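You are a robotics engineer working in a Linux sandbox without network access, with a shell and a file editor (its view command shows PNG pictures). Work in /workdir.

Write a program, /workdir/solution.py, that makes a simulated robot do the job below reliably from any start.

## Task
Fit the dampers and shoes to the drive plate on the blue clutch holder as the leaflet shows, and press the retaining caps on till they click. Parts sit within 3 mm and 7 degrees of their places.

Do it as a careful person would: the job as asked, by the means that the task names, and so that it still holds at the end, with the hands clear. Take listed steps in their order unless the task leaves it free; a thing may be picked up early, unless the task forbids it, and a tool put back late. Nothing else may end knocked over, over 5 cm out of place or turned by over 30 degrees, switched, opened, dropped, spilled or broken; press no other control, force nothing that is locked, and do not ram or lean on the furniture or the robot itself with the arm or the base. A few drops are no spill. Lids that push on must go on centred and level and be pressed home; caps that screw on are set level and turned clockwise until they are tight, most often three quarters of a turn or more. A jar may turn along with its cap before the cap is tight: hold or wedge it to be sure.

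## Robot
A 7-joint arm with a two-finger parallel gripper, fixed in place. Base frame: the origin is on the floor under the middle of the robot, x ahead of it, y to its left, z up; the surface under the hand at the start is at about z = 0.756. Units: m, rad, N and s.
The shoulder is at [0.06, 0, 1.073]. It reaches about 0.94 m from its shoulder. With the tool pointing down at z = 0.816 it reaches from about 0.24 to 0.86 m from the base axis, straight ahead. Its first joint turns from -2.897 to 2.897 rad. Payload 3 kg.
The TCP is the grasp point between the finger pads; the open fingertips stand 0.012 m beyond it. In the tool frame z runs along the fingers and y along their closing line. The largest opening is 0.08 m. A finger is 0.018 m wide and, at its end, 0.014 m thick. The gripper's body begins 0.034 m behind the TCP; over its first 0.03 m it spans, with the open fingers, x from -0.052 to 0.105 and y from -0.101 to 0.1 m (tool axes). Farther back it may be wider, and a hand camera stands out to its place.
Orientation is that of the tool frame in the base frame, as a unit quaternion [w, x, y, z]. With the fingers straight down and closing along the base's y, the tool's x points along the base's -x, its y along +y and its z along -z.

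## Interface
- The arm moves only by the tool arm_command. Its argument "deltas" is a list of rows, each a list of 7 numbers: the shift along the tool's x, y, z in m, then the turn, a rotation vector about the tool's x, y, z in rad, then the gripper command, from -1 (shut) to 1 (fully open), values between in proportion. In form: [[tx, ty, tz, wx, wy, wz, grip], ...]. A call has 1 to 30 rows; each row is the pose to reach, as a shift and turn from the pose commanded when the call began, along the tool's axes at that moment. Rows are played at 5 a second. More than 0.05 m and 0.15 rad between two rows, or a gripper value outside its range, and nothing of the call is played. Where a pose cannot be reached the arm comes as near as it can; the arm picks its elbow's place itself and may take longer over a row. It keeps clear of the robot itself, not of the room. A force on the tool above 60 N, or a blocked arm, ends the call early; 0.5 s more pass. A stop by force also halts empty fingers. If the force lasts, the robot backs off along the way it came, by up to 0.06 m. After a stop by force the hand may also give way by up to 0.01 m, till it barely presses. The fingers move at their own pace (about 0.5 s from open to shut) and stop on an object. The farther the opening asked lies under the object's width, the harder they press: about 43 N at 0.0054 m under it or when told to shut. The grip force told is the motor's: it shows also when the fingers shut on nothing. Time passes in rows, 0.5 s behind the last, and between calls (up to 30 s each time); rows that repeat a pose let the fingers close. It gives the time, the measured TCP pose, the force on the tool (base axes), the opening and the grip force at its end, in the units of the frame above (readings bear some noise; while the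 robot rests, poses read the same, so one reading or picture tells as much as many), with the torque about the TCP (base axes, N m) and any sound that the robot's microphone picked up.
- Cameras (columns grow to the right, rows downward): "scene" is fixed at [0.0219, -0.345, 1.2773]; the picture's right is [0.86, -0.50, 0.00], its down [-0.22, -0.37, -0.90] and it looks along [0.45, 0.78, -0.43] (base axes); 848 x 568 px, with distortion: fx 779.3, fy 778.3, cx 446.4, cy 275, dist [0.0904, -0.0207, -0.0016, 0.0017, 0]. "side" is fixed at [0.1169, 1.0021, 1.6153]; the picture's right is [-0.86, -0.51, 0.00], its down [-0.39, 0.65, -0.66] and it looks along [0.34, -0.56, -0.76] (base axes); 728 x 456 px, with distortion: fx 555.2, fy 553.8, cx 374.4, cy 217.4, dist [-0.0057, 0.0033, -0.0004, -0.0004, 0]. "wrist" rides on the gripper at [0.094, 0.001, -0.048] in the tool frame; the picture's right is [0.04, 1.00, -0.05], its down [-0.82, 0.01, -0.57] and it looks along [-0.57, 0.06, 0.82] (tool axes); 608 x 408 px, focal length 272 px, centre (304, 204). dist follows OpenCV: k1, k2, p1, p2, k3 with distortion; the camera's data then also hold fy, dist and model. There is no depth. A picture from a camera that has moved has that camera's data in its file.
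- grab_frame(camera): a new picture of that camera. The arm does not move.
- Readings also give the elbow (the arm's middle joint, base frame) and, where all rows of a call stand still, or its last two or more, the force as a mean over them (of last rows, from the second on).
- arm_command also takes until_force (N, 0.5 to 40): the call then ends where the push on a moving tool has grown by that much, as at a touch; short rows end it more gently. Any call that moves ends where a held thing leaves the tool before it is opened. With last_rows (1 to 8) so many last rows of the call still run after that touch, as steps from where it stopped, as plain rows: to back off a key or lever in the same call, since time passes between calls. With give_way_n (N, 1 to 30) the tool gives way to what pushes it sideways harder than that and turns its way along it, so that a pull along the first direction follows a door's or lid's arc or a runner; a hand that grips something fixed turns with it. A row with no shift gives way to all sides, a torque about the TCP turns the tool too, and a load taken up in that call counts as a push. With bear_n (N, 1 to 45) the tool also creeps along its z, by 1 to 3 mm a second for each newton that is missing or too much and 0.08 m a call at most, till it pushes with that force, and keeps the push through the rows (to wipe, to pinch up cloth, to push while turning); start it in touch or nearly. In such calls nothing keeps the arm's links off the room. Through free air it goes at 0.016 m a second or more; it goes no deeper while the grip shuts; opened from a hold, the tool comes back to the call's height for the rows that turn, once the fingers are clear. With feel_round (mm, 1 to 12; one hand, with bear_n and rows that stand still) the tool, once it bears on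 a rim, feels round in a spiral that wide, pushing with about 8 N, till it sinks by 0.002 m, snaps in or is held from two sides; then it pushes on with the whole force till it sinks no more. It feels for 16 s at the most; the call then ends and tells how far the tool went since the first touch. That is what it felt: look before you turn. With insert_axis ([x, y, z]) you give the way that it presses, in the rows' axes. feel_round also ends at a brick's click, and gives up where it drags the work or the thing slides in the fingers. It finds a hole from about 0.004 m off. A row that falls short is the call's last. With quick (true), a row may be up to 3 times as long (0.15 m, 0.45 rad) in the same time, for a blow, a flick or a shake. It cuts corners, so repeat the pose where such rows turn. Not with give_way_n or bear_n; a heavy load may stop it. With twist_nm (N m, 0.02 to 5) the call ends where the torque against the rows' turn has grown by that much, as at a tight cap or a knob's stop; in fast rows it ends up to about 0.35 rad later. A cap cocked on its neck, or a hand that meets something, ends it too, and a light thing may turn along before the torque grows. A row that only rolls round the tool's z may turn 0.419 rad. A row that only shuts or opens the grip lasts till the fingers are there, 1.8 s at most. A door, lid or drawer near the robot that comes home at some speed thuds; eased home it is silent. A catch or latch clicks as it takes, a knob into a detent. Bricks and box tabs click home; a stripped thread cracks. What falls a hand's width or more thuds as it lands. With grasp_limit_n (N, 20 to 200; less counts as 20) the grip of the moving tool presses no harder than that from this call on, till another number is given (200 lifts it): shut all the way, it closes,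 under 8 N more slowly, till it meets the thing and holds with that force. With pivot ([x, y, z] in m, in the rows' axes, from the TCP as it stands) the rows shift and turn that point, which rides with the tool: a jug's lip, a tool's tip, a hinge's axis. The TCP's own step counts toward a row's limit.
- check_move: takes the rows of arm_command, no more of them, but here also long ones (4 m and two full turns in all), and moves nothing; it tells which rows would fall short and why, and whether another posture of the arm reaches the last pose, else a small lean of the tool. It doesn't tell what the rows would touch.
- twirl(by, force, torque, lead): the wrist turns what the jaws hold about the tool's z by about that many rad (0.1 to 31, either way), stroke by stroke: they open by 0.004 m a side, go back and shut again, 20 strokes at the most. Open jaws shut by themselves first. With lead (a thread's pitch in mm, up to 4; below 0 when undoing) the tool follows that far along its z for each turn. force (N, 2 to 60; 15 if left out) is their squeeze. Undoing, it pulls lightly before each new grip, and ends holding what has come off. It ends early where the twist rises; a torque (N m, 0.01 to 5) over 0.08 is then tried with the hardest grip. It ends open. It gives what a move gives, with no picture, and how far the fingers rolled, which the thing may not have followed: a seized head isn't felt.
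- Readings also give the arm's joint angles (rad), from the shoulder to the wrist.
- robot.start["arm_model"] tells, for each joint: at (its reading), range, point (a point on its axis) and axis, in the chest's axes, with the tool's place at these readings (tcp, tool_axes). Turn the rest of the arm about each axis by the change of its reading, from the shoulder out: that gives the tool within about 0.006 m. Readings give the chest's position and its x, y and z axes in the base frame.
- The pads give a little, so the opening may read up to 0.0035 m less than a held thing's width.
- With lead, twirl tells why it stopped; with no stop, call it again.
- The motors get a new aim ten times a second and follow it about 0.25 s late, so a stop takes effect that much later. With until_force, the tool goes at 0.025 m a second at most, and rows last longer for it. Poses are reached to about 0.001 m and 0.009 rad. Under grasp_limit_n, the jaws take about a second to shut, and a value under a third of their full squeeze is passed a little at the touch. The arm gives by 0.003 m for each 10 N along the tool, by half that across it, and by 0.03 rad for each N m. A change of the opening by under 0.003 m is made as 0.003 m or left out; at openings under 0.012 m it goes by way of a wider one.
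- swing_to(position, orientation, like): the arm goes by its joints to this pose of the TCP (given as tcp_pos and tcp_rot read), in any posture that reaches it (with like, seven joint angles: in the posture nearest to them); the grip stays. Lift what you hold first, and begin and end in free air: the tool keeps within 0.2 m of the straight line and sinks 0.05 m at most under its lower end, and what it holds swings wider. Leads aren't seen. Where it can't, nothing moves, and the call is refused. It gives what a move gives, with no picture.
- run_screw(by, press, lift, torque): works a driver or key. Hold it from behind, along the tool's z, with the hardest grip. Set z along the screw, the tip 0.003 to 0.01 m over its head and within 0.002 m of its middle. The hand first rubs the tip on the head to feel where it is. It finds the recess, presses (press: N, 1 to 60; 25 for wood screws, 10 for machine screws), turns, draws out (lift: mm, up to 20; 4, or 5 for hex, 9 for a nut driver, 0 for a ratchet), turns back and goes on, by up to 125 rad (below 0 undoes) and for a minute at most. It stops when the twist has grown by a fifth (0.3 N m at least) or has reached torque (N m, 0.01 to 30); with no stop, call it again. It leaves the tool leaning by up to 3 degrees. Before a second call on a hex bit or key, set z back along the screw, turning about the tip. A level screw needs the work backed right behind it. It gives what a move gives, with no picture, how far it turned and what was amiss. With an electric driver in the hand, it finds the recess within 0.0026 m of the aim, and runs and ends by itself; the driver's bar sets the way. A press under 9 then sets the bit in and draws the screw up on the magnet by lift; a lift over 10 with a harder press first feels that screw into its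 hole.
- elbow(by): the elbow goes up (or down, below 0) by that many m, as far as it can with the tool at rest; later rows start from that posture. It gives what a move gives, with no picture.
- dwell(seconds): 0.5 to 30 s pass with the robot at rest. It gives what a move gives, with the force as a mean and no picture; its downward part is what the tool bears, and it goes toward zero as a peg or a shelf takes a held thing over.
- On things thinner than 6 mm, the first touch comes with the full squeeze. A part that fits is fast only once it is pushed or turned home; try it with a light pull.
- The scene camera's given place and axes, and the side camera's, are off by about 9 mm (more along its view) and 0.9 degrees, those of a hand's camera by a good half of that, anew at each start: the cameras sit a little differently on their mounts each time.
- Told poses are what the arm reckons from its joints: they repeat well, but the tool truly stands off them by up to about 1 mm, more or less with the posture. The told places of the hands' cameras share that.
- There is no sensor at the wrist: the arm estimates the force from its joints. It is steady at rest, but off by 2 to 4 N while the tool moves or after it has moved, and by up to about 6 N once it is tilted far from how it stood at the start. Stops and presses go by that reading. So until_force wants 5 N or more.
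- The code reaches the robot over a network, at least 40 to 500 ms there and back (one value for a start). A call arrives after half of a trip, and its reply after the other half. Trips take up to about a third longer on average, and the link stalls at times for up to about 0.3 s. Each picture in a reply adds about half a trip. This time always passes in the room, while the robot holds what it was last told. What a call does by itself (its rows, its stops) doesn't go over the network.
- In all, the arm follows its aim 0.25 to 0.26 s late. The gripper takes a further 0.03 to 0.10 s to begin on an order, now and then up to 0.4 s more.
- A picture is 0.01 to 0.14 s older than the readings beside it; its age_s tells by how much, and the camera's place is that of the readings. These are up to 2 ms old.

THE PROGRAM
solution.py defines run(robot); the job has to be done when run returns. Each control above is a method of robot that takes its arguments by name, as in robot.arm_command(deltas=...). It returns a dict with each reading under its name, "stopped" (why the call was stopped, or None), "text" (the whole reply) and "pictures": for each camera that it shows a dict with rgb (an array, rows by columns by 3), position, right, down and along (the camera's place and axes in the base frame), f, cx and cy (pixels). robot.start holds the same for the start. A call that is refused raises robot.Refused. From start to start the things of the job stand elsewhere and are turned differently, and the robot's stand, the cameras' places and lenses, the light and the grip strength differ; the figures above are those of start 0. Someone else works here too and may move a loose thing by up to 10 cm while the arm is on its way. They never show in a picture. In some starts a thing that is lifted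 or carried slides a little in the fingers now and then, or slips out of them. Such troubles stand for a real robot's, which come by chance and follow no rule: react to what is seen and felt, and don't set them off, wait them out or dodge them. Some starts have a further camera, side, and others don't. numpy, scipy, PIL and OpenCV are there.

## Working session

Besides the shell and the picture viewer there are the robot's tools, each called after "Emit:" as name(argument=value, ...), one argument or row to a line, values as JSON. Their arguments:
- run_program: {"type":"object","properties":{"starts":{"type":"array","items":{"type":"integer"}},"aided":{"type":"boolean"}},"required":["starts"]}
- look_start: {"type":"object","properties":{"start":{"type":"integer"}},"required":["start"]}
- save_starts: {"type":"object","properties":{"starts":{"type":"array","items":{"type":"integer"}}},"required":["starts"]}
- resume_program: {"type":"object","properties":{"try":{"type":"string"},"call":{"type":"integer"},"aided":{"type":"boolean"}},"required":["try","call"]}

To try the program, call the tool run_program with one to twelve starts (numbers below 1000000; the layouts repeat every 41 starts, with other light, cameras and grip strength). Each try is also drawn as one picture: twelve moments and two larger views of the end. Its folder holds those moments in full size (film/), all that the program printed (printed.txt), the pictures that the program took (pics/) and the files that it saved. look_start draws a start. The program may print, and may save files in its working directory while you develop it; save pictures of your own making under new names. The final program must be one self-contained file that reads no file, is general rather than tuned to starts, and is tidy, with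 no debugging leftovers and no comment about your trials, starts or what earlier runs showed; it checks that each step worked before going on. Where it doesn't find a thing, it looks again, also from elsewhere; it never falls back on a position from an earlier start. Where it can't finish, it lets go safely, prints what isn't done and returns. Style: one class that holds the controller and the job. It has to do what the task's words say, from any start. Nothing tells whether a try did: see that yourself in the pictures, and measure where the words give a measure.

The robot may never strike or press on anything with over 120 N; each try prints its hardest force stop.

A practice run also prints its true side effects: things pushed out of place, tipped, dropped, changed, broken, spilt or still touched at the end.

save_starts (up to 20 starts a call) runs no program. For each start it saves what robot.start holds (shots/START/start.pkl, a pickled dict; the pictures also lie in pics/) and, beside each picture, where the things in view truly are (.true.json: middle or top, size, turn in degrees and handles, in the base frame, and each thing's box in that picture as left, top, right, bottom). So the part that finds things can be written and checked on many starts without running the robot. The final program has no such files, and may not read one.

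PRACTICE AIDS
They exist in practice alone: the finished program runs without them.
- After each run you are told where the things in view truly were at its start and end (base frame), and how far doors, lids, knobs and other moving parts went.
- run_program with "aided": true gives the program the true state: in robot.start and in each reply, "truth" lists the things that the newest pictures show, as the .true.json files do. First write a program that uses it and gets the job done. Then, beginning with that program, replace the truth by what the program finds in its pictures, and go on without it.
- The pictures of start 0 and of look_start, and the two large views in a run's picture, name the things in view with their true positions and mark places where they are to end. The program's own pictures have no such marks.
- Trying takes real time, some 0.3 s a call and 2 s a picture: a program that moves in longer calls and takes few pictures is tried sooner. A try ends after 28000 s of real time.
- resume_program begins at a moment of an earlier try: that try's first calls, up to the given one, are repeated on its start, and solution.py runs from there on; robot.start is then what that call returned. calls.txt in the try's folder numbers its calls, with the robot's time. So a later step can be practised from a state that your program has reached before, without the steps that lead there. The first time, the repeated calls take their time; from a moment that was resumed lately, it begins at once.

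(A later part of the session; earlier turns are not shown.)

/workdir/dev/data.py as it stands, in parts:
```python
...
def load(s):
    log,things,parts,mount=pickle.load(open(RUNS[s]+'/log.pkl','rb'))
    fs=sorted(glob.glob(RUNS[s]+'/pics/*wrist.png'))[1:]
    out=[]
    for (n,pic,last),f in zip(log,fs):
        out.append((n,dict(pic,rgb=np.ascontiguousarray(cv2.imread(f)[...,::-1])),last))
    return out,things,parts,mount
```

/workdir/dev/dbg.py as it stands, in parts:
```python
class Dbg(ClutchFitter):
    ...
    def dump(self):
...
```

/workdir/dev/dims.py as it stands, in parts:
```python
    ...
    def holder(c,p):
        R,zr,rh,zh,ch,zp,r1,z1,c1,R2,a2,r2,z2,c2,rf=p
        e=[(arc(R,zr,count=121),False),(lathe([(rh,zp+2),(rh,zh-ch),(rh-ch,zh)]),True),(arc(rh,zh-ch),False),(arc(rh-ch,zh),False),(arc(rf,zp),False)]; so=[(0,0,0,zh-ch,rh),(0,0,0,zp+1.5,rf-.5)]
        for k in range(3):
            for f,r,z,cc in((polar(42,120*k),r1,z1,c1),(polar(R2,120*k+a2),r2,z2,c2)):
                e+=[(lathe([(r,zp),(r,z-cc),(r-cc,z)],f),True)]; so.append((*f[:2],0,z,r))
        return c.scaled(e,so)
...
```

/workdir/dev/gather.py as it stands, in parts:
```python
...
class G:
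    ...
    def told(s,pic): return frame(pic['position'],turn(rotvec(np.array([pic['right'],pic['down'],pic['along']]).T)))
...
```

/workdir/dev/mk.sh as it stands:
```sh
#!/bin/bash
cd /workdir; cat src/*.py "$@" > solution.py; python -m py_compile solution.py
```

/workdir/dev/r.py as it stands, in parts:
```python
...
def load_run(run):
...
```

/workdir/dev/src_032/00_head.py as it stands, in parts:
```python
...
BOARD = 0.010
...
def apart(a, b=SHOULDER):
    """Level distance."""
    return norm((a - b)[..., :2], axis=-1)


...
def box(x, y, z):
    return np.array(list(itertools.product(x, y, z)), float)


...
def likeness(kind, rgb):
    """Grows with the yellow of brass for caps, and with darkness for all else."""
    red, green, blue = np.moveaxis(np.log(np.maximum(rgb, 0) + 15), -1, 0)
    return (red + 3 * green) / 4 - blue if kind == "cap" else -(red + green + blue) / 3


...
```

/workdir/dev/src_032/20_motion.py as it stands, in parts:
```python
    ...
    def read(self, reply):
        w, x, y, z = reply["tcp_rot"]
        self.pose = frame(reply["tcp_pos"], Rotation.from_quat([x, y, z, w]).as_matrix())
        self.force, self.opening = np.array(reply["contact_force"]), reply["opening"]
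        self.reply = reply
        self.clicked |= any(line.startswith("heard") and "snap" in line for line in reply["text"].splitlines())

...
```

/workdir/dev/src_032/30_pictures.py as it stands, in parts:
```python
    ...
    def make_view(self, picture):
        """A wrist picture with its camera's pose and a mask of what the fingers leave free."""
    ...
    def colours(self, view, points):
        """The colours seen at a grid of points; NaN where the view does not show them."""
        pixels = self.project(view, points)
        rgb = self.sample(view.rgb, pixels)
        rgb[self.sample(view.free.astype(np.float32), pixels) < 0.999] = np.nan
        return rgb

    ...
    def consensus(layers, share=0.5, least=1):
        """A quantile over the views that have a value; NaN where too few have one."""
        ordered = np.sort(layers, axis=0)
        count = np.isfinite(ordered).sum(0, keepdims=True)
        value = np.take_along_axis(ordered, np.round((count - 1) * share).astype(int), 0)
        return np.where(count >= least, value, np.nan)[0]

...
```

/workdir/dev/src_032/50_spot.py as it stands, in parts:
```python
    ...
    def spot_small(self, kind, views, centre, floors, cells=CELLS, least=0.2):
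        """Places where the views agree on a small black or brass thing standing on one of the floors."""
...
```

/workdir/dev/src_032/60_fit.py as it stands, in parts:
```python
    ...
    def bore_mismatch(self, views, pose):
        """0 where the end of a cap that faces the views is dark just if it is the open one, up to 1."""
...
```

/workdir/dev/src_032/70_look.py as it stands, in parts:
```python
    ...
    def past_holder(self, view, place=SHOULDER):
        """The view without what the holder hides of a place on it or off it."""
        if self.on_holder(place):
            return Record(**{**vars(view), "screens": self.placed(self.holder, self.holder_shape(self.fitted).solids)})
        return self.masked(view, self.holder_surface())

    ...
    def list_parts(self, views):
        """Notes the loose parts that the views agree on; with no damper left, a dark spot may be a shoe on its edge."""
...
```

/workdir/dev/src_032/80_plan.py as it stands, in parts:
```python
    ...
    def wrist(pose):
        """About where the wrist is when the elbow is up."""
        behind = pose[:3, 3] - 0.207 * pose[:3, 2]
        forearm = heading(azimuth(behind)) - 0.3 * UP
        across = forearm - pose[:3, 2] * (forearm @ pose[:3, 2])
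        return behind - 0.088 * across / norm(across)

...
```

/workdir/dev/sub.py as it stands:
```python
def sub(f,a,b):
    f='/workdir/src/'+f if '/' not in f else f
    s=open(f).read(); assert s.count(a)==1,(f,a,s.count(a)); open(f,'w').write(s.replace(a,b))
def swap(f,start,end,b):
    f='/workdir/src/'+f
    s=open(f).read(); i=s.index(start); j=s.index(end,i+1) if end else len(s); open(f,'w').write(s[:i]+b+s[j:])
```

View /workdir/runs/032_start224/film.png

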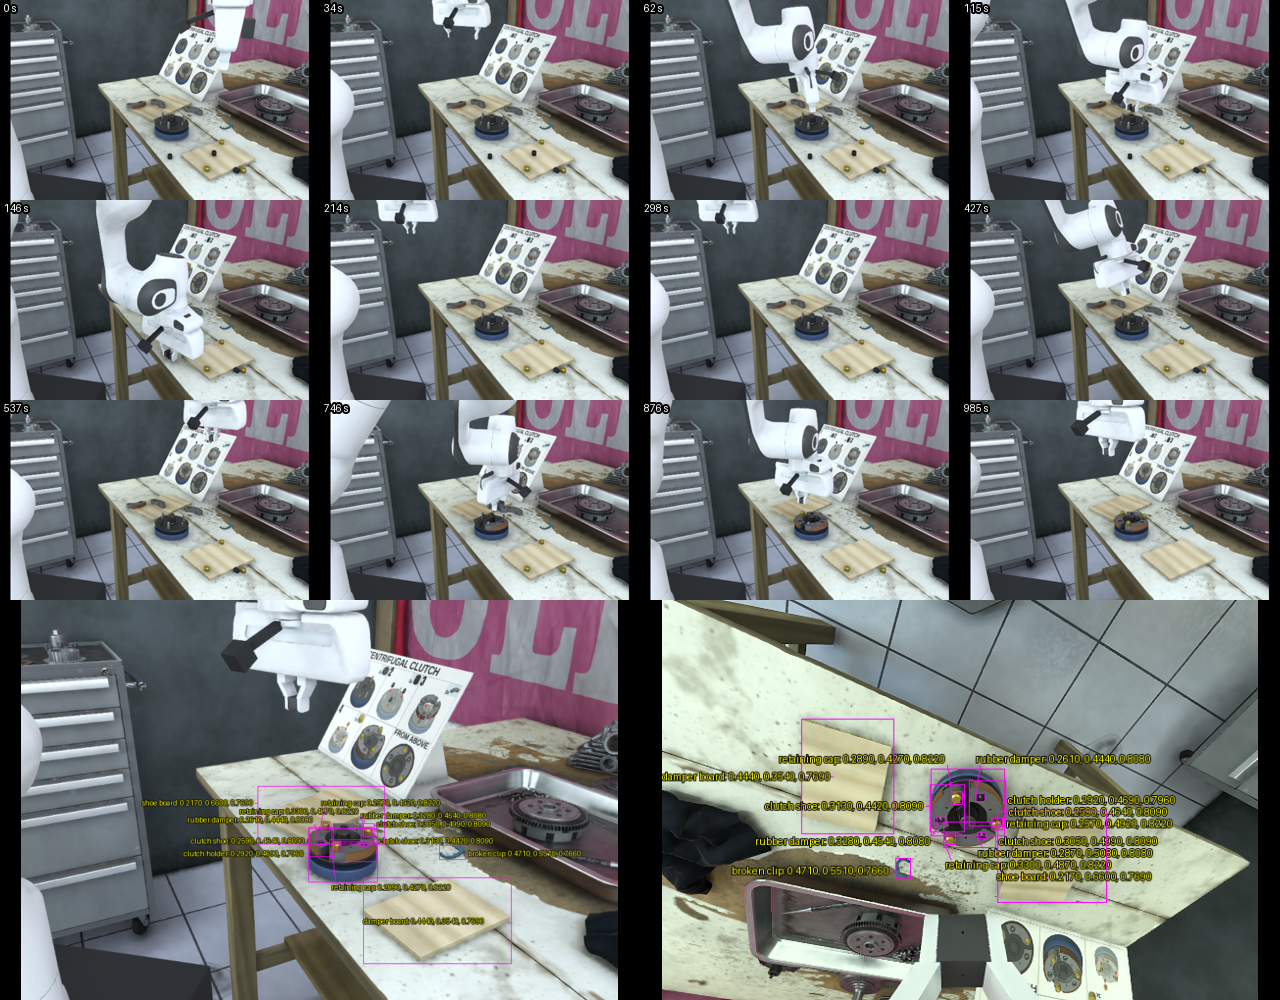

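```bash
cd /workdir && cat src/60_fit.py; cat dev/h.py; cat > dev/q19.py <<'EOF'
from r import *
np.set_printoptions(precision=3,suppress=True)
at=load_run('038_start224'); c=at(20)[0]; c.setbacks=0; c.blocks=[]
fs=sorted(glob.glob('/workdir/runs/032_start224/pics/*wrist.png'),key=lambda f:int(f.split('/')[-1].split('_')[0]))[2:]
def V(i):
    p=json.load(open(fs[i][:-3]+'json')); p['rgb']=cv2.imread(fs[i])[...,::-1]; return c.make_view(p)
c.note=lambda n,*a,**k: print(n,*[np.round(x,3) if not isinstance(x,str) else x for x in a]) if 'damper' in a[:1] else None
c.holder[:2,3]=[.293,.469]
for k in (3,33):
    W=[V(i) for i in range(k,k+10)]
    print([(g.pose[:3,3],round(float(g.score),2)) for g in c.spot_small('damper',[c.past_holder(v) for v in W],np.array([.3,.45,0]),c.bench+np.array([0,BOARD]))])
    c.list_parts(W)
EOF
cd dev; python q19.py
```

```text
    # ------------------------------------------------------------------ fitting shapes to edges

    @staticmethod
    def hidden(points, eye, solids):
        """Whether a solid stands between each point and the eye, all in the shape's frame."""
        ray, start = (eye - points)[:, None], points[:, None]
        rise = np.where(abs(ray[..., 2]) < 1e-9, 1e-9, ray[..., 2])
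        ends = [(z - start[..., 2]) / rise for z in (solids[:, 2] + 0.1 * MM, solids[:, 3] - 0.1 * MM)]
        enter, leave = np.maximum(np.minimum(*ends), 0), np.maximum(*ends)
        offset = solids[:, :2] - start[..., :2]
        nearest = (offset * ray[..., :2]).sum(2) / ((ray[..., :2] ** 2).sum(2) + 1e-12)
        miss = norm(offset - ray[..., :2] * np.clip(nearest, enter, leave)[..., None], axis=2)
        return ((leave > enter) & (miss < solids[:, 4] - 0.3 * MM)).any(1)

    def visible_edges(self, view, shape, pose):
        """Points along the edges in view, in the shape's frame, and their normals in the picture."""
        eye, found = apply(inv(pose), view.pose[:3, 3]), []
        for points, body in shape.edges:
            pixels, solids = self.project(view, apply(pose, points)), shape.solids
            if body:
                middle = points.mean(0)
                own = (apart(solids[:, :3], middle) < 0.1 * MM) & (solids[:, 4] < apart(points, middle).max() + MM)
                order = cv2.convexHull(pixels.astype(np.float32), returnPoints=False).ravel()
                order = np.append(order, order[0])
                points, pixels, solids = points[order], pixels[order], solids[~own]
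            step = np.diff(pixels, axis=0)
            length = norm(step, axis=1) + 1e-9
            way = np.r_[0, np.cumsum(length)]
            stops = np.arange(1, way[-1], max(2, way[-1] / 200))
            k = np.searchsorted(way, stops) - 1
            spots = points[k] + (points[k + 1] - points[k]) * ((stops - way[k]) / length[k])[:, None]
            rows = np.c_[spots, step[k, 1] / length[k], -step[k, 0] / length[k]]
            found.append(rows[~self.hidden(spots, eye, solids)])
        rows = np.vstack(found)
        if len(view.screens):
            rows = rows[~self.hidden(apply(pose, rows[:, :3]), view.pose[:3, 3], view.screens)]
        if len(rows):
            pixels = self.project(view, apply(pose, rows[None, :, :3]))
            rows = rows[self.sample(view.free, pixels, cv2.INTER_NEAREST)[0] > 0]
        return rows[:, :3], rows[:, 3:]

    def seek_edges(self, view, pixels, normals, width):
        """Offset in pixels to the nearest clear edge along each normal, and how clear it is (0 to 1)."""
        reach = np.ceil(2.5 * width) + 2
        along = np.arange(-reach, reach + 0.01, 0.25)
        profile = self.sample(view.rgb, pixels[:, None] + along[:, None] * normals[:, None], cv2.INTER_LANCZOS4)
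        slope = 4 * gaussian_filter1d(profile, 2, axis=1, order=1)
        strength = norm(slope, axis=2) / np.sqrt(np.maximum(profile.mean(2), 0) + 10)
        peak = np.zeros_like(strength)
        middle = strength[:, 1:-1]
        peak[:, 1:-1] = middle * ((middle > strength[:, 2:]) & (middle >= strength[:, :-2]))
        k = np.argmax(np.sqrt(peak) * np.exp(-0.5 * (along / width) ** 2), 1).clip(1, len(along) - 2)
        before, at, after = (strength[np.arange(len(k)), k + step] for step in (-1, 0, 1))
        offset = along[k] + 0.25 * np.clip(0.5 * (before - after) / (before + after - 2 * at - 1e-9), -1, 1)
        return offset, at ** 2 / (at ** 2 + 0.8)

    def agreement(self, views, shape, pose, shifts=np.zeros((1, 3))):
        """How well the pictures' edges run along the shape's, for each shift of it: 0 by chance, 1 at best."""
        total, count = np.zeros(len(shifts)), 10
        for view in views:
            points, normals = self.visible_edges(view, shape, pose)
            if len(points):
                moved = self.project(view, pose[:3, 3] + shifts) - self.project(view, pose[:3, 3])
                field = self.sample(view.edges, self.project(view, apply(pose, points)) + moved[:, None])
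                across = (normals @ [1, 1j]) ** 2
                total += field.reshape(len(shifts), -1) @ np.c_[across.real, across.imag].ravel().astype(np.float32)
                count += len(points)
        return total / count

    def slide(self, views, shape, pose, reach, axes=np.eye(3)):
        """The pose, shifted by whole mm up to reach along the axes, that agrees best with the views."""
        shifts = np.stack(np.meshgrid(*[np.arange(-r, r + 1) * MM for r in reach]), -1).reshape(-1, 3) @ axes.T
        return shifted(pose, shifts[self.agreement(views, shape, pose, shifts).argmax()])

    def fit(self, views, shape, start, spread, widths=FINE, factor=1.0, axes=np.eye(3)):
        """Draws a shape onto the edges in the views, searching ever less widely (pixels).

        spread is the doubt about the start: shifts along and turns about the axes, and the scale.
        """
        total, pose = np.zeros(7), start
        for width in widths:
            sized = frame(pose[:3, 3], pose * (factor + total[6]))
            normal = np.diag(np.maximum(spread, 1e-7) ** -2.0)
            pull = -normal @ total
            for view in views:
                points, normals = self.visible_edges(view, shape, sized)
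                if not len(points):
                    continue
                points = apply(sized, points)
                offset, clear = self.seek_edges(view, self.project(view, points), normals, width)
                weight = clear / (1 + (offset / (0.6 * width + 0.3)) ** 2) ** 2 / width ** 2
                local = apply(inv(view.pose), points)
                slope = np.c_[normals, -(normals * local[:, :2]).sum(1) / local[:, 2]] * view.f / local[:, 2:]
                slope, arm = slope @ view.pose[:3, :3].T, points - pose[:3, 3]
                jacobian = np.c_[slope @ axes, np.cross(arm, slope) @ axes, (slope * arm).sum(1)]
                normal += jacobian.T @ (jacobian * weight[:, None])
                pull += jacobian.T @ (offset * weight)
            total += np.linalg.solve(normal, pull)
            pose = frame(start[:3, 3] + axes @ total[:3], turn(axes @ total[3:6]) @ start[:3, :3])
        factor += total[6]
        score = self.agreement(views, shape, frame(pose[:3, 3], pose * factor))[0]
        return Record(pose=pose, factor=factor, score=score)

    def measure_holder(self, views, place):
        """The holder's pose from its rough place; the first time, also the clutch's scale."""
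        foot, doubt = frame([*place[:2], self.bench]), 0.02 * (self.holder is None)
        if doubt:
            bare = self.holder_shape()
            rims = Record(edges=[edge for edge in bare.edges if not edge[1]], solids=bare.solids[:1])
            rough = max((self.fit(views, rims, foot, [0.003, 0.003, 0.0003, 0, 0, 0, doubt], (4, 2, 1.5, 1), factor)
                         for factor in np.arange(0.88, 1.13, 0.02) / self.scale), key=BY_SCORE)
            foot, self.scale = rough.pose, self.scale * rough.factor
        shape, turned = self.holder_shape(self.fitted), []
        for yaw in np.radians(np.arange(0, 360 if len(self.fitted) % 3 else 120, 4)):
            start = self.slide(views[::2], shape, frame(foot[:3, 3], turn(UP * yaw)), (15, 15, 0))
            turned.append(self.fit(views[::2], shape, start, [0.001, 0.001, 0, 0, 0, 0.05, 0], (3, 1.5, 1)))
        result = max((self.fit(views, shape, rough.pose, [0.003, 0.003, 0.001, 0, 0, 0.05, doubt], FINE)
                      for rough in sorted(turned, key=BY_SCORE)[-6:]), key=BY_SCORE)
        self.scale *= result.factor
        return result

    def bore_mismatch(self, views, pose):
        """0 where the end of a cap that faces the views is dark just if it is the open one, up to 1."""
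        misses = []
        for view in views:
            eye = apply(inv(pose), view.pose[:3, 3])
            if abs(eye[2]) > 0.4 * norm(eye):
                end = np.sign(eye[2]) * (HEIGHT["cap"] / 2 - 1)
                rings = np.stack([arc(radius, end) for radius in (1.5, 6.5)], 1) * self.scale * MM
                middle, rim = likeness("bore", self.consensus(self.colours(view, apply(pose, rings))))
                misses.append(np.nan_to_num(abs(np.clip((middle - rim - 0.3) / 0.4, 0, 1) - (eye[2] < 0))))
        return np.mean(misses or 0)

    def measure_part(self, views, guess, hopeless, enough):
        """A loose part's full pose from a rough one.

        It is also tried on its side, unless its score on an end or a face is hopeless or good enough.
        """
        kind, place = guess.kind, guess.pose[:3, 3]

        def attempt(start, reach, freedom):
            shape = self.part_shape(kind, start)
            result = self.fit(views, shape, self.slide(views, shape, start, reach), [0.003] * 3 + [freedom] * 3 + [0])
            flaw = 0.25 * self.bore_mismatch(views, result.pose) if kind == "cap" else 0
            return Record(kind=kind, pose=result.pose, score=result.score - flaw, tries=0)

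        if kind == "shoe":
            leans = [0 * UP, *polar(0.1, np.arange(0, 360, 60))]
            level = [(frame(place, turn(lean) @ guess.pose[:3, :3]), (3, 3, 3), 0.1) for lean in leans]
            middle = [*place[:2], self.bench + (SHOE.lining - SHOE.middle[0]) * self.scale * MM]
            on_edge = turn(polar(np.pi / 2, SHOE.middle[1] + 90))
            floors = () if self.on_holder(place) else (0, BOARD)
            on_side = [(frame(middle + floor * UP, turn(yaw * UP) @ on_edge), (30, 30, 0), 0.2)
                       for yaw in np.radians(np.arange(0, 360, 12)) for floor in floors]
        else:
            ends = [0, np.pi] if kind == "cap" else [0]
            level = [(frame(place, turn(polar(angle, 0))), (8, 8, 8), 0) for angle in ends]
            leans = [polar(angle, np.arange(0, 360, 20)) for angle in np.radians([62, 90, 118])]
            on_side = [(frame(place, turn(lean)), (8, 8, 8), 0.3) for lean in [0 * UP, *np.vstack(leans)]]
        results = [attempt(*start) for start in level]
        if hopeless < max(result.score for result in results) < enough:
            results += [attempt(*start) for start in on_side]
        return max(results, key=BY_SCORE)
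import sys,glob,time,types; sys.path.insert(0,'/workdir/dev')
from data import *
from mont import mont
code=''.join(open(f).read() for f in sorted(glob.glob('/workdir/src/*.py')))
open('/workdir/dev/sol.py','w').write(code)
import sol; from sol import *
def make(s,cal=True):
    L,things,parts,mount=load(s)
    c=object.__new__(ClutchFitter); c.mount=mount; c.fix=np.eye(4); c.calibrated=False; c.opening=0.08; c.bench=0.756; c.scale=1.0
    V={}
    for n,p,l in L: V.setdefault(n,[]).append(c.make_view(p))
    if cal:
        f=f'/workdir/dev/cache/{s}.pkl'
        try: c.fix,c.bench,c.cloud=pickle.load(open(f,'rb'))
        except FileNotFoundError:
            c.cloud=c.calibrate(V['find']+V['survey']+V['cal']); pickle.dump((c.fix,c.bench,c.cloud),open(f,'wb'))
        c.calibrated=True; V={}
        for n,p,l in L: V.setdefault(n,[]).append(c.make_view(p))
    return c,V,things,parts
def u8(rgb,g=1.0): return np.ascontiguousarray((255*(np.nan_to_num(rgb).clip(0,255)/255)**g).astype(np.uint8)[...,::-1])
def draw(c,v,shape,pose,k=4,pad=12,size=None):
    P,n=c.visible_edges(v,shape,pose); al=c.project(v,apply(pose,np.vstack([e for e,_ in shape.edges])))
    lo=(al.min(0)-pad); hi=(al.max(0)+pad); mid=(lo+hi)/2
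    if size: k=size/max(hi-lo)
    else: size=int(max(hi-lo)*k)
    M=np.array([[k,0,size/2-k*mid[0]],[0,k,size/2-k*mid[1]]])
    im=cv2.warpAffine(u8(v.rgb,0.7),M,(size,size),flags=cv2.INTER_CUBIC)
    if len(P):
      for p in c.project(v,apply(pose,P))@M[:,:2].T+M[:,2]: cv2.circle(im,tuple(np.round(p*16).astype(int).tolist()),10,(0,0,255),-1,cv2.LINE_AA,4)
    return np.ascontiguousarray(im[::-1,::-1])
def label(im,t): cv2.putText(im,t,(3,13),0,0.45,(255,0,255),1); return im
NAME={'rubber damper':'damper','retaining cap':'cap','clutch shoe':'shoe'}
[(array([0.436, 0.358, 0.781]), 1.32), (array([0.312, 0.328, 0.771]), 1.18), (array([0.494, 0.312, 0.771]), 1.08), (array([0.484, 0.304, 0.781]), 1.03), (array([0.268, 0.898, 0.781]), 0.93), (array([0.046, 0.232, 0.771]), 0.75), (array([0.33 , 0.646, 0.781]), 0.73), (array([-0.102,  0.896,  0.771]), 0.71), (array([0.442, 0.702, 0.781]), 0.67), (array([0.058, 0.234, 0.781]), 0.66)]
list damper 1.316 0.788 [0.434 0.357 0.78 ] 0.0
list damper 1.188 0.742 [0.313 0.327 0.77 ] 0.0
list damper 0.749 0.093 [0.051 0.233 0.764] 0.0
list damper 0.665 0.176 [0.438 0.705 0.771] 0.0
list damper 0.663 0.084 [0.066 0.235 0.773] 0.0
list damper 0.656 0.215 [0.439 0.708 0.768] 0.0
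[(array([0.488, 0.31 , 0.781]), 1.04), (array([0.268, 0.898, 0.781]), 0.94), (array([0.5  , 0.312, 0.771]), 0.77), (array([0.33 , 0.644, 0.781]), 0.74), (array([0.046, 0.234, 0.781]), 0.72), (array([0.444, 0.686, 0.781]), 0.71), (array([0.032, 0.232, 0.771]), 0.7), (array([-0.106,  0.896,  0.781]), 0.7), (array([0.44 , 0.698, 0.781]), 0.7), (array([-0.118,  0.898,  0.771]), 0.64)]
list damper 0.728 0.086 [0.039 0.237 0.78 ] 0.0
list damper 0.705 0.179 [0.439 0.705 0.771] 0.0
list damper 0.695 0.149 [0.438 0.696 0.78 ] 0.0
list damper 0.691 0.054 [0.048 0.237 0.777] 0.0
list damper 0.539 0.102 [0.711 0.487 0.761] 0.0
list damper 0.504 0.467 [0.338 0.608 0.765] 114.645
```

```bash
cd /workdir/dev && sed -i "s/if 'damper' in a\[:1\] else None/if 'cap' in a[:1] else None/; /spot_small/d" q19.py && python q19.py; cat ../src/30_pictures.py | sed -n 1,62p; sed -n 1,68p ../src/40_shapes.py
```

```text
list cap 0.651 0.613 [0.509 0.313 0.77 ] 0.0
list cap 0.581 0.74 [0.453 0.423 0.78 ] 0.0
list cap 0.575 0.681 [0.417 0.284 0.78 ] 0.0
list cap 0.431 0.58 [0.491 0.307 0.773] 26.437
list cap 0.661 0.631 [0.509 0.313 0.77 ] 0.0
list cap 0.576 0.744 [0.453 0.423 0.78 ] 0.0
list cap 0.561 0.642 [0.417 0.284 0.78 ] 0.0
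list cap 0.402 0.562 [0.491 0.306 0.774] 26.5

    # ------------------------------------------------------------------ pictures

    @staticmethod
    def told_pose(picture):
        axes = np.array([picture["right"], picture["down"], picture["along"]]).T
        return frame(picture["position"], turn(rotvec(axes)))

    def make_view(self, picture):
        """A wrist picture with its camera's pose and a mask of what the fingers leave free."""
        told = self.told_pose(picture)
        view = Record(rgb=blur(picture["rgb"].astype(np.float32), 0.6), told=told, pose=told @ self.fix,
                      tool=told @ inv(self.mount), f=picture["f"], features=None, screens=np.zeros((0, 5)),
                      centre=np.array([picture["cx"], picture["cy"]]) - 0.5)
        free = np.ones(view.rgb.shape[:2], np.uint8)
        tip = box((-9, 9), (0, 14.5), (-6, 11))
        shank = np.vstack([box((-10, 10), (8, 16), [-6]), box((-11, 11), (17, 28), (-22, -40))])
        for piece, side in itertools.product((tip, shank), (-1, 1)):
            corners = (piece * MM + [0, self.opening / 2, 0]) * [1, side, 1]
            pixels = self.project(view, apply(view.tool, corners))
            cv2.fillConvexPoly(free, cv2.convexHull(np.round(pixels).astype(np.int32)), 0)
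        view.free = cv2.erode(free, np.ones((5, 5)))
        edges = self.edge_field(view.rgb, 0.025)
        view.edges = np.dstack([edges.real, edges.imag])
        return view

    @staticmethod
    def project(view, points):
        local = (points - view.pose[:3, 3]) @ view.pose[:3, :3]
        return local[..., :2] / np.maximum(local[..., 2:], 1e-3) * view.f + view.centre

    @staticmethod
    def sample(image, pixels, how=cv2.INTER_LINEAR):
        return cv2.remap(image, pixels.astype(np.float32), None, how)

    def colours(self, view, points):
        """The colours seen at a grid of points; NaN where the view does not show them."""
        pixels = self.project(view, points)
        rgb = self.sample(view.rgb, pixels)
        rgb[self.sample(view.free.astype(np.float32), pixels) < 0.999] = np.nan
        return rgb

    @staticmethod
    def plan_grid(centre, z, cells=CELLS, cell=CELL):
        steps = (np.arange(cells) - cells // 2) * cell
        x, y = np.meshgrid(centre[0] + steps, centre[1] + steps)
        return np.dstack([x, y, np.full_like(x, z)])

    @staticmethod
    def consensus(layers, share=0.5, least=1):
        """A quantile over the views that have a value; NaN where too few have one."""
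        ordered = np.sort(layers, axis=0)
        count = np.isfinite(ordered).sum(0, keepdims=True)
        value = np.take_along_axis(ordered, np.round((count - 1) * share).astype(int), 0)
        return np.where(count >= least, value, np.nan)[0]

    @staticmethod
    def match_features(views):
        """Pairs of view numbers, and the two rays (camera axes) on which they see the same spot."""
        sift = cv2.SIFT_create(1500, contrastThreshold=0.01, enable_precise_upscale=True)
        for view in views:
            if view.features is None:

    # ------------------------------------------------------------------ shapes
    # A shape has edges, (points, is a convex body whose outline counts), and solids,
    # upright cylinders (x, y, bottom, top, radius) that hide what is behind them.

    def scaled(self, edges, solids, origin=(0, 0, 0)):
        size = self.scale * MM
        x, y, z = origin
        return Record(edges=[((points - origin) * size, body) for points, body in edges],
                      solids=(np.array(solids) - [x, y, z, z, 0]) * size)

    @staticmethod
    def placed(pose, solids):
        return np.c_[apply(pose, solids[:, :3]), solids[:, 3:] + [pose[2, 3], 0]]

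    @staticmethod
    def shoe_outline(z):
        pivot, peg = polar(PIVOT.circle, PIVOT.angle), polar(PEG.circle, PEG.angle)
        end = np.linspace(polar(SHOE.inner, SHOE.end), polar(SHOE.outer, SHOE.end), 20) + z * UP
        return [arc(SHOE.inner, z, span=(3, SHOE.end)), arc(SHOE.boss, z, pivot, (-160, 10)), end,
                arc(SHOE.outer, z, span=(12, SHOE.end), count=60), arc(7.0, z, peg), arc(4.05, z, pivot, count=25),
                arc(1.65, z, polar(36, 34), count=13)]

    def part_shape(self, kind, pose=np.eye(4)):
        """A part about its middle; a shoe lacks the edges of the face that it lies on in a pose."""
        height = HEIGHT[kind]
        if kind == "shoe":
            faces = [z for z, sign in ((height, 1), (0, -1)) if sign * pose[2, 2] > -0.4]
            lines = [line for z in faces
                     for line in [*self.shoe_outline(z), arc(SHOE.lining, abs(z - 1), span=(20, 91))]]
            solids = [(*polar(41, angle)[:2], 0, height, 11.5) for angle in range(14, 79, 8)]
            solids.append((PIVOT.circle, 0, 0, height, SHOE.boss))
            return self.scaled([(line, False) for line in lines], solids, polar(*SHOE.middle) + height / 2 * UP)
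        radius = RADIUS[kind]
        if kind == "damper":
            profile = [(radius - 0.8, 0), (radius, 0.8), (radius, height - 0.8), (radius - 0.8, height)]
            rings = [arc(2.8, 0.6), arc(2.8, height - 0.6)]
            solid = (0, 0, 0.6, height - 0.6, radius)
        else:
            profile = [(radius, 0), (radius, height - 2.2), (radius - 2, height)]
            rings = [arc(5.2, 0), *(arc(*step) for step in profile)]
            solid = (0, 0, 0, height, radius)
        return self.scaled([(lathe(profile), True)] + [(ring, False) for ring in rings], [solid], height / 2 * UP)

    def holder_shape(self, fitted=()):
        """The holder about the middle of its foot, with the fitted (kind, station)."""
        edges, solids = [(arc(HUB.radius, HUB.top - 1), False)], [(0, 0, 0, HUB.top - 1, HUB.radius)]
        edges += [(arc(PLATE.radius, PLATE.top - 0.7, span=(120 * station, 120 * station + 120)), False)
                  for station in range(3) if ("shoe", station) not in fitted]
        for pin, station in itertools.product((PIVOT, PEG), range(3)):
            foot = polar(pin.circle, pin.angle + 120 * station)
            profile = [(pin.radius, PLATE.top), (pin.radius, pin.top - pin.chamfer),
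                       (pin.radius - pin.chamfer, pin.top)]
            edges.append((lathe(profile, foot), True))
            solids.append((*foot[:2], 0, pin.top, pin.radius))
        shape = self.scaled(edges, solids)
        for kind, station in fitted:
            seat, part = self.seat(kind, station), self.part_shape(kind)
            shape.solids = np.vstack([shape.solids, self.placed(seat, part.solids)])
            shape.edges += [(apply(seat, line), body) for line, body in part.edges]
        return shape

    def seat(self, kind, station):
        """Where a part belongs, in the holder's frame."""
        pin = PEG if kind == "damper" else PIVOT
        middle = polar(*SHOE.middle) if kind == "shoe" else polar(pin.circle, pin.angle)
        middle = middle + UP * (PLATE.top + HEIGHT[kind] / 2 + HEIGHT["shoe"] * (kind == "cap"))
        return frame(rotation=turn(UP * station * 2 * np.pi / 3)) @ frame(middle * self.scale * MM)
```

```bash
cd /workdir/dev; cat > q20.py <<'EOF'
from r import *
import re, os
from multiprocessing import Pool
def feats(c,views,p):
    pts=box((-1,0,1),(-1,0,1),(-1,0,1))*0.003+p
    rgb=c.consensus(np.vstack([c.colours(v,pts[None])[0] for v in views]))
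    return float(likeness('cap',rgb)), float(rgb.mean())
def one(d):
    run=d.split('/')[-1]; at=load_run(run); out=[]; L=open(d+'/notes.txt').read().splitlines()
    k0=next(i for i,s in enumerate(at.S) if s['holder'] is not None); c0=at(k0)[0]
    W=[at(i)[1] for i in range(k0-16,k0-6)]
    for v in W: v.pose=v.told@c0.fix
    for l in L:
        m=re.match(r'\d+ examine (damper|cap) ([\d.]+) \[(.*?)\] ([\d.]+).*#(\d+)',l)
        if m and float(m[2])>.6:
            p=np.array(m[3].split(),float); k=int(m[5]); c,v=at(k)
            if abs(p).max()>2: continue
            out.append((m[1],'near',*feats(c,[at(k-1)[1],v],p),run,k,float(m[4])))
            for q in c0.loose:
                if q.kind==m[1] and norm(q.pose[:3,3]-p)<.005 and k0==19:
                    out.append((m[1],'far',*feats(c0,sorted(W,key=lambda v:apart(v.tool[:3,3],p))[:5],q.pose[:3,3]),run,k,float(m[4])))
    return out
D=[d for d in sorted(glob.glob('/workdir/runs/0[23]*')) if os.path.exists(d+'/states.pkl') and d.split('/')[-1][:3]>='021']
def safe(d):
    try: return one(d)
    except Exception as e: return []
with Pool(6) as P: R=sum(P.map(safe,D),[])
pickle.dump(R,open('cache/col.pkl','wb'))
np.set_printoptions(precision=2,suppress=True)
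for kind in ('damper','cap'):
    for w in ('near','far'):
        X=[r for r in R if r[:2]==(kind,w)]; a=np.array([r[2:4] for r in X])
        print(kind,w,len(a),np.quantile(a[:,0],[0,.02,.5,.98,1]),np.quantile(a[:,1],[0,.02,.5,.98,1]))
        print('   ',[(round(r[2],2),*r[4:]) for r in sorted(X,key=lambda r:r[2]*(1 if kind=='cap' else -1))[:4]])
EOF
nproc; time python q20.py
```

```text
2
damper near 343 [-0.16 -0.11 -0.03  0.06  0.11] [27.23 29.01 41.03 55.73 61.43]
    [(0.11, '021_start22', 20, 0.0), (0.08, '021_start22', 34, 0.0), (0.07, '022_start22', 20, 0.0), (0.07, '022_start22', 34, 0.0)]
damper far 265 [-0.14 -0.09  0.01  0.14  0.2 ] [27.13 32.76 43.75 62.59 65.1 ]
    [(0.2, '038_start305', 20, 0.0), (0.2, '038_start307', 34, 0.0), (0.2, '038_start307', 31, 0.0), (0.16, '021_start22', 27, 0.0)]
cap near 234 [0.37 0.46 0.69 1.01 1.15] [ 31.69  40.63  98.95 139.26 162.39]
    [(0.37, '038_start309', 87, 180.0), (0.39, '038_start139', 78, 0.0), (0.43, '022_start27', 91, 0.0), (0.44, '022_start23', 62, 0.0)]
cap far 195 [0.42 0.44 0.62 0.83 1.  ] [ 73.34  83.46 128.31 190.03 203.88]
    [(0.42, '031_start130', 89, 0.0), (0.43, '038_start139', 76, 0.0), (0.43, '038_start139', 78, 0.0), (0.44, '022_start27', 91, 0.0)]
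real	0m33.138s
user	0m53.455s
sys	0m9.696s
```

```bash
cd /workdir/dev && python - <<'EOF'
from sub import *
sub('60_fit.py', '''    def measure_part(self, views, guess, hopeless, enough):
''', '''    def colour_mismatch(self, kind, views, pose):
        """0 for a cap that looks like brass or a damper that does not, up to 1."""
        core = pose[:3, 3] + box(*[(-0.003, 0, 0.003)] * 3)[None]
        yellow = likeness("cap", self.consensus(np.vstack([self.colours(view, core)[0] for view in views])))
        return np.nan_to_num(np.clip((0.3 - yellow if kind == "cap" else yellow - 0.3) / 0.1, 0, 1))

    def measure_part(self, views, guess, hopeless, enough):
''')
sub('60_fit.py', '''            flaw = 0.25 * self.bore_mismatch(views, result.pose) if kind == "cap" else 0
''', '''            flaw = 0.25 * self.bore_mismatch(views, result.pose) if kind == "cap" else 0
            flaw += 0.4 * self.colour_mismatch(kind, views, result.pose) if kind != "shoe" else 0
''')
EOF
sed -i "s/if 'cap' in a\[:1\] else None/if a[2:] and a[2]>.3 else None/" q19.py && python q19.py
```

```text
list shoe 0.692 0.835 [0.207 0.656 0.782] 0.746
list shoe 0.701 0.786 [0.126 0.621 0.782] 0.331
list shoe 0.643 0.774 [0.349 0.643 0.772] 1.85
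list cap 0.651 0.613 [0.509 0.313 0.77 ] 0.0
list cap 0.581 0.74 [0.453 0.423 0.78 ] 0.0
list cap 0.575 0.681 [0.417 0.284 0.78 ] 0.0
list damper 1.316 0.788 [0.434 0.357 0.78 ] 0.0
list damper 1.188 0.742 [0.313 0.327 0.77 ] 0.0
list damper 1.069 0.698 [0.491 0.306 0.773] 113.477
list shoe 0.663 0.736 [0.125 0.621 0.782] 0.155
list shoe 0.594 0.722 [0.207 0.656 0.782] 0.922
list shoe 0.523 0.62 [0.349 0.642 0.773] 1.606
list shoe 0.293 0.361 [0.645 0.707 0.796] 14.336
list cap 0.661 0.631 [0.509 0.313 0.77 ] 0.0
list cap 0.576 0.744 [0.453 0.423 0.78 ] 0.0
list cap 0.561 0.642 [0.417 0.284 0.78 ] 0.0
list damper 1.05 0.707 [0.491 0.306 0.774] 114.925
list damper 0.504 0.467 [0.338 0.608 0.765] 114.645
```

```bash
cd /workdir && dev/mk.sh dev/dbg.py
```

```text
(no output)
```

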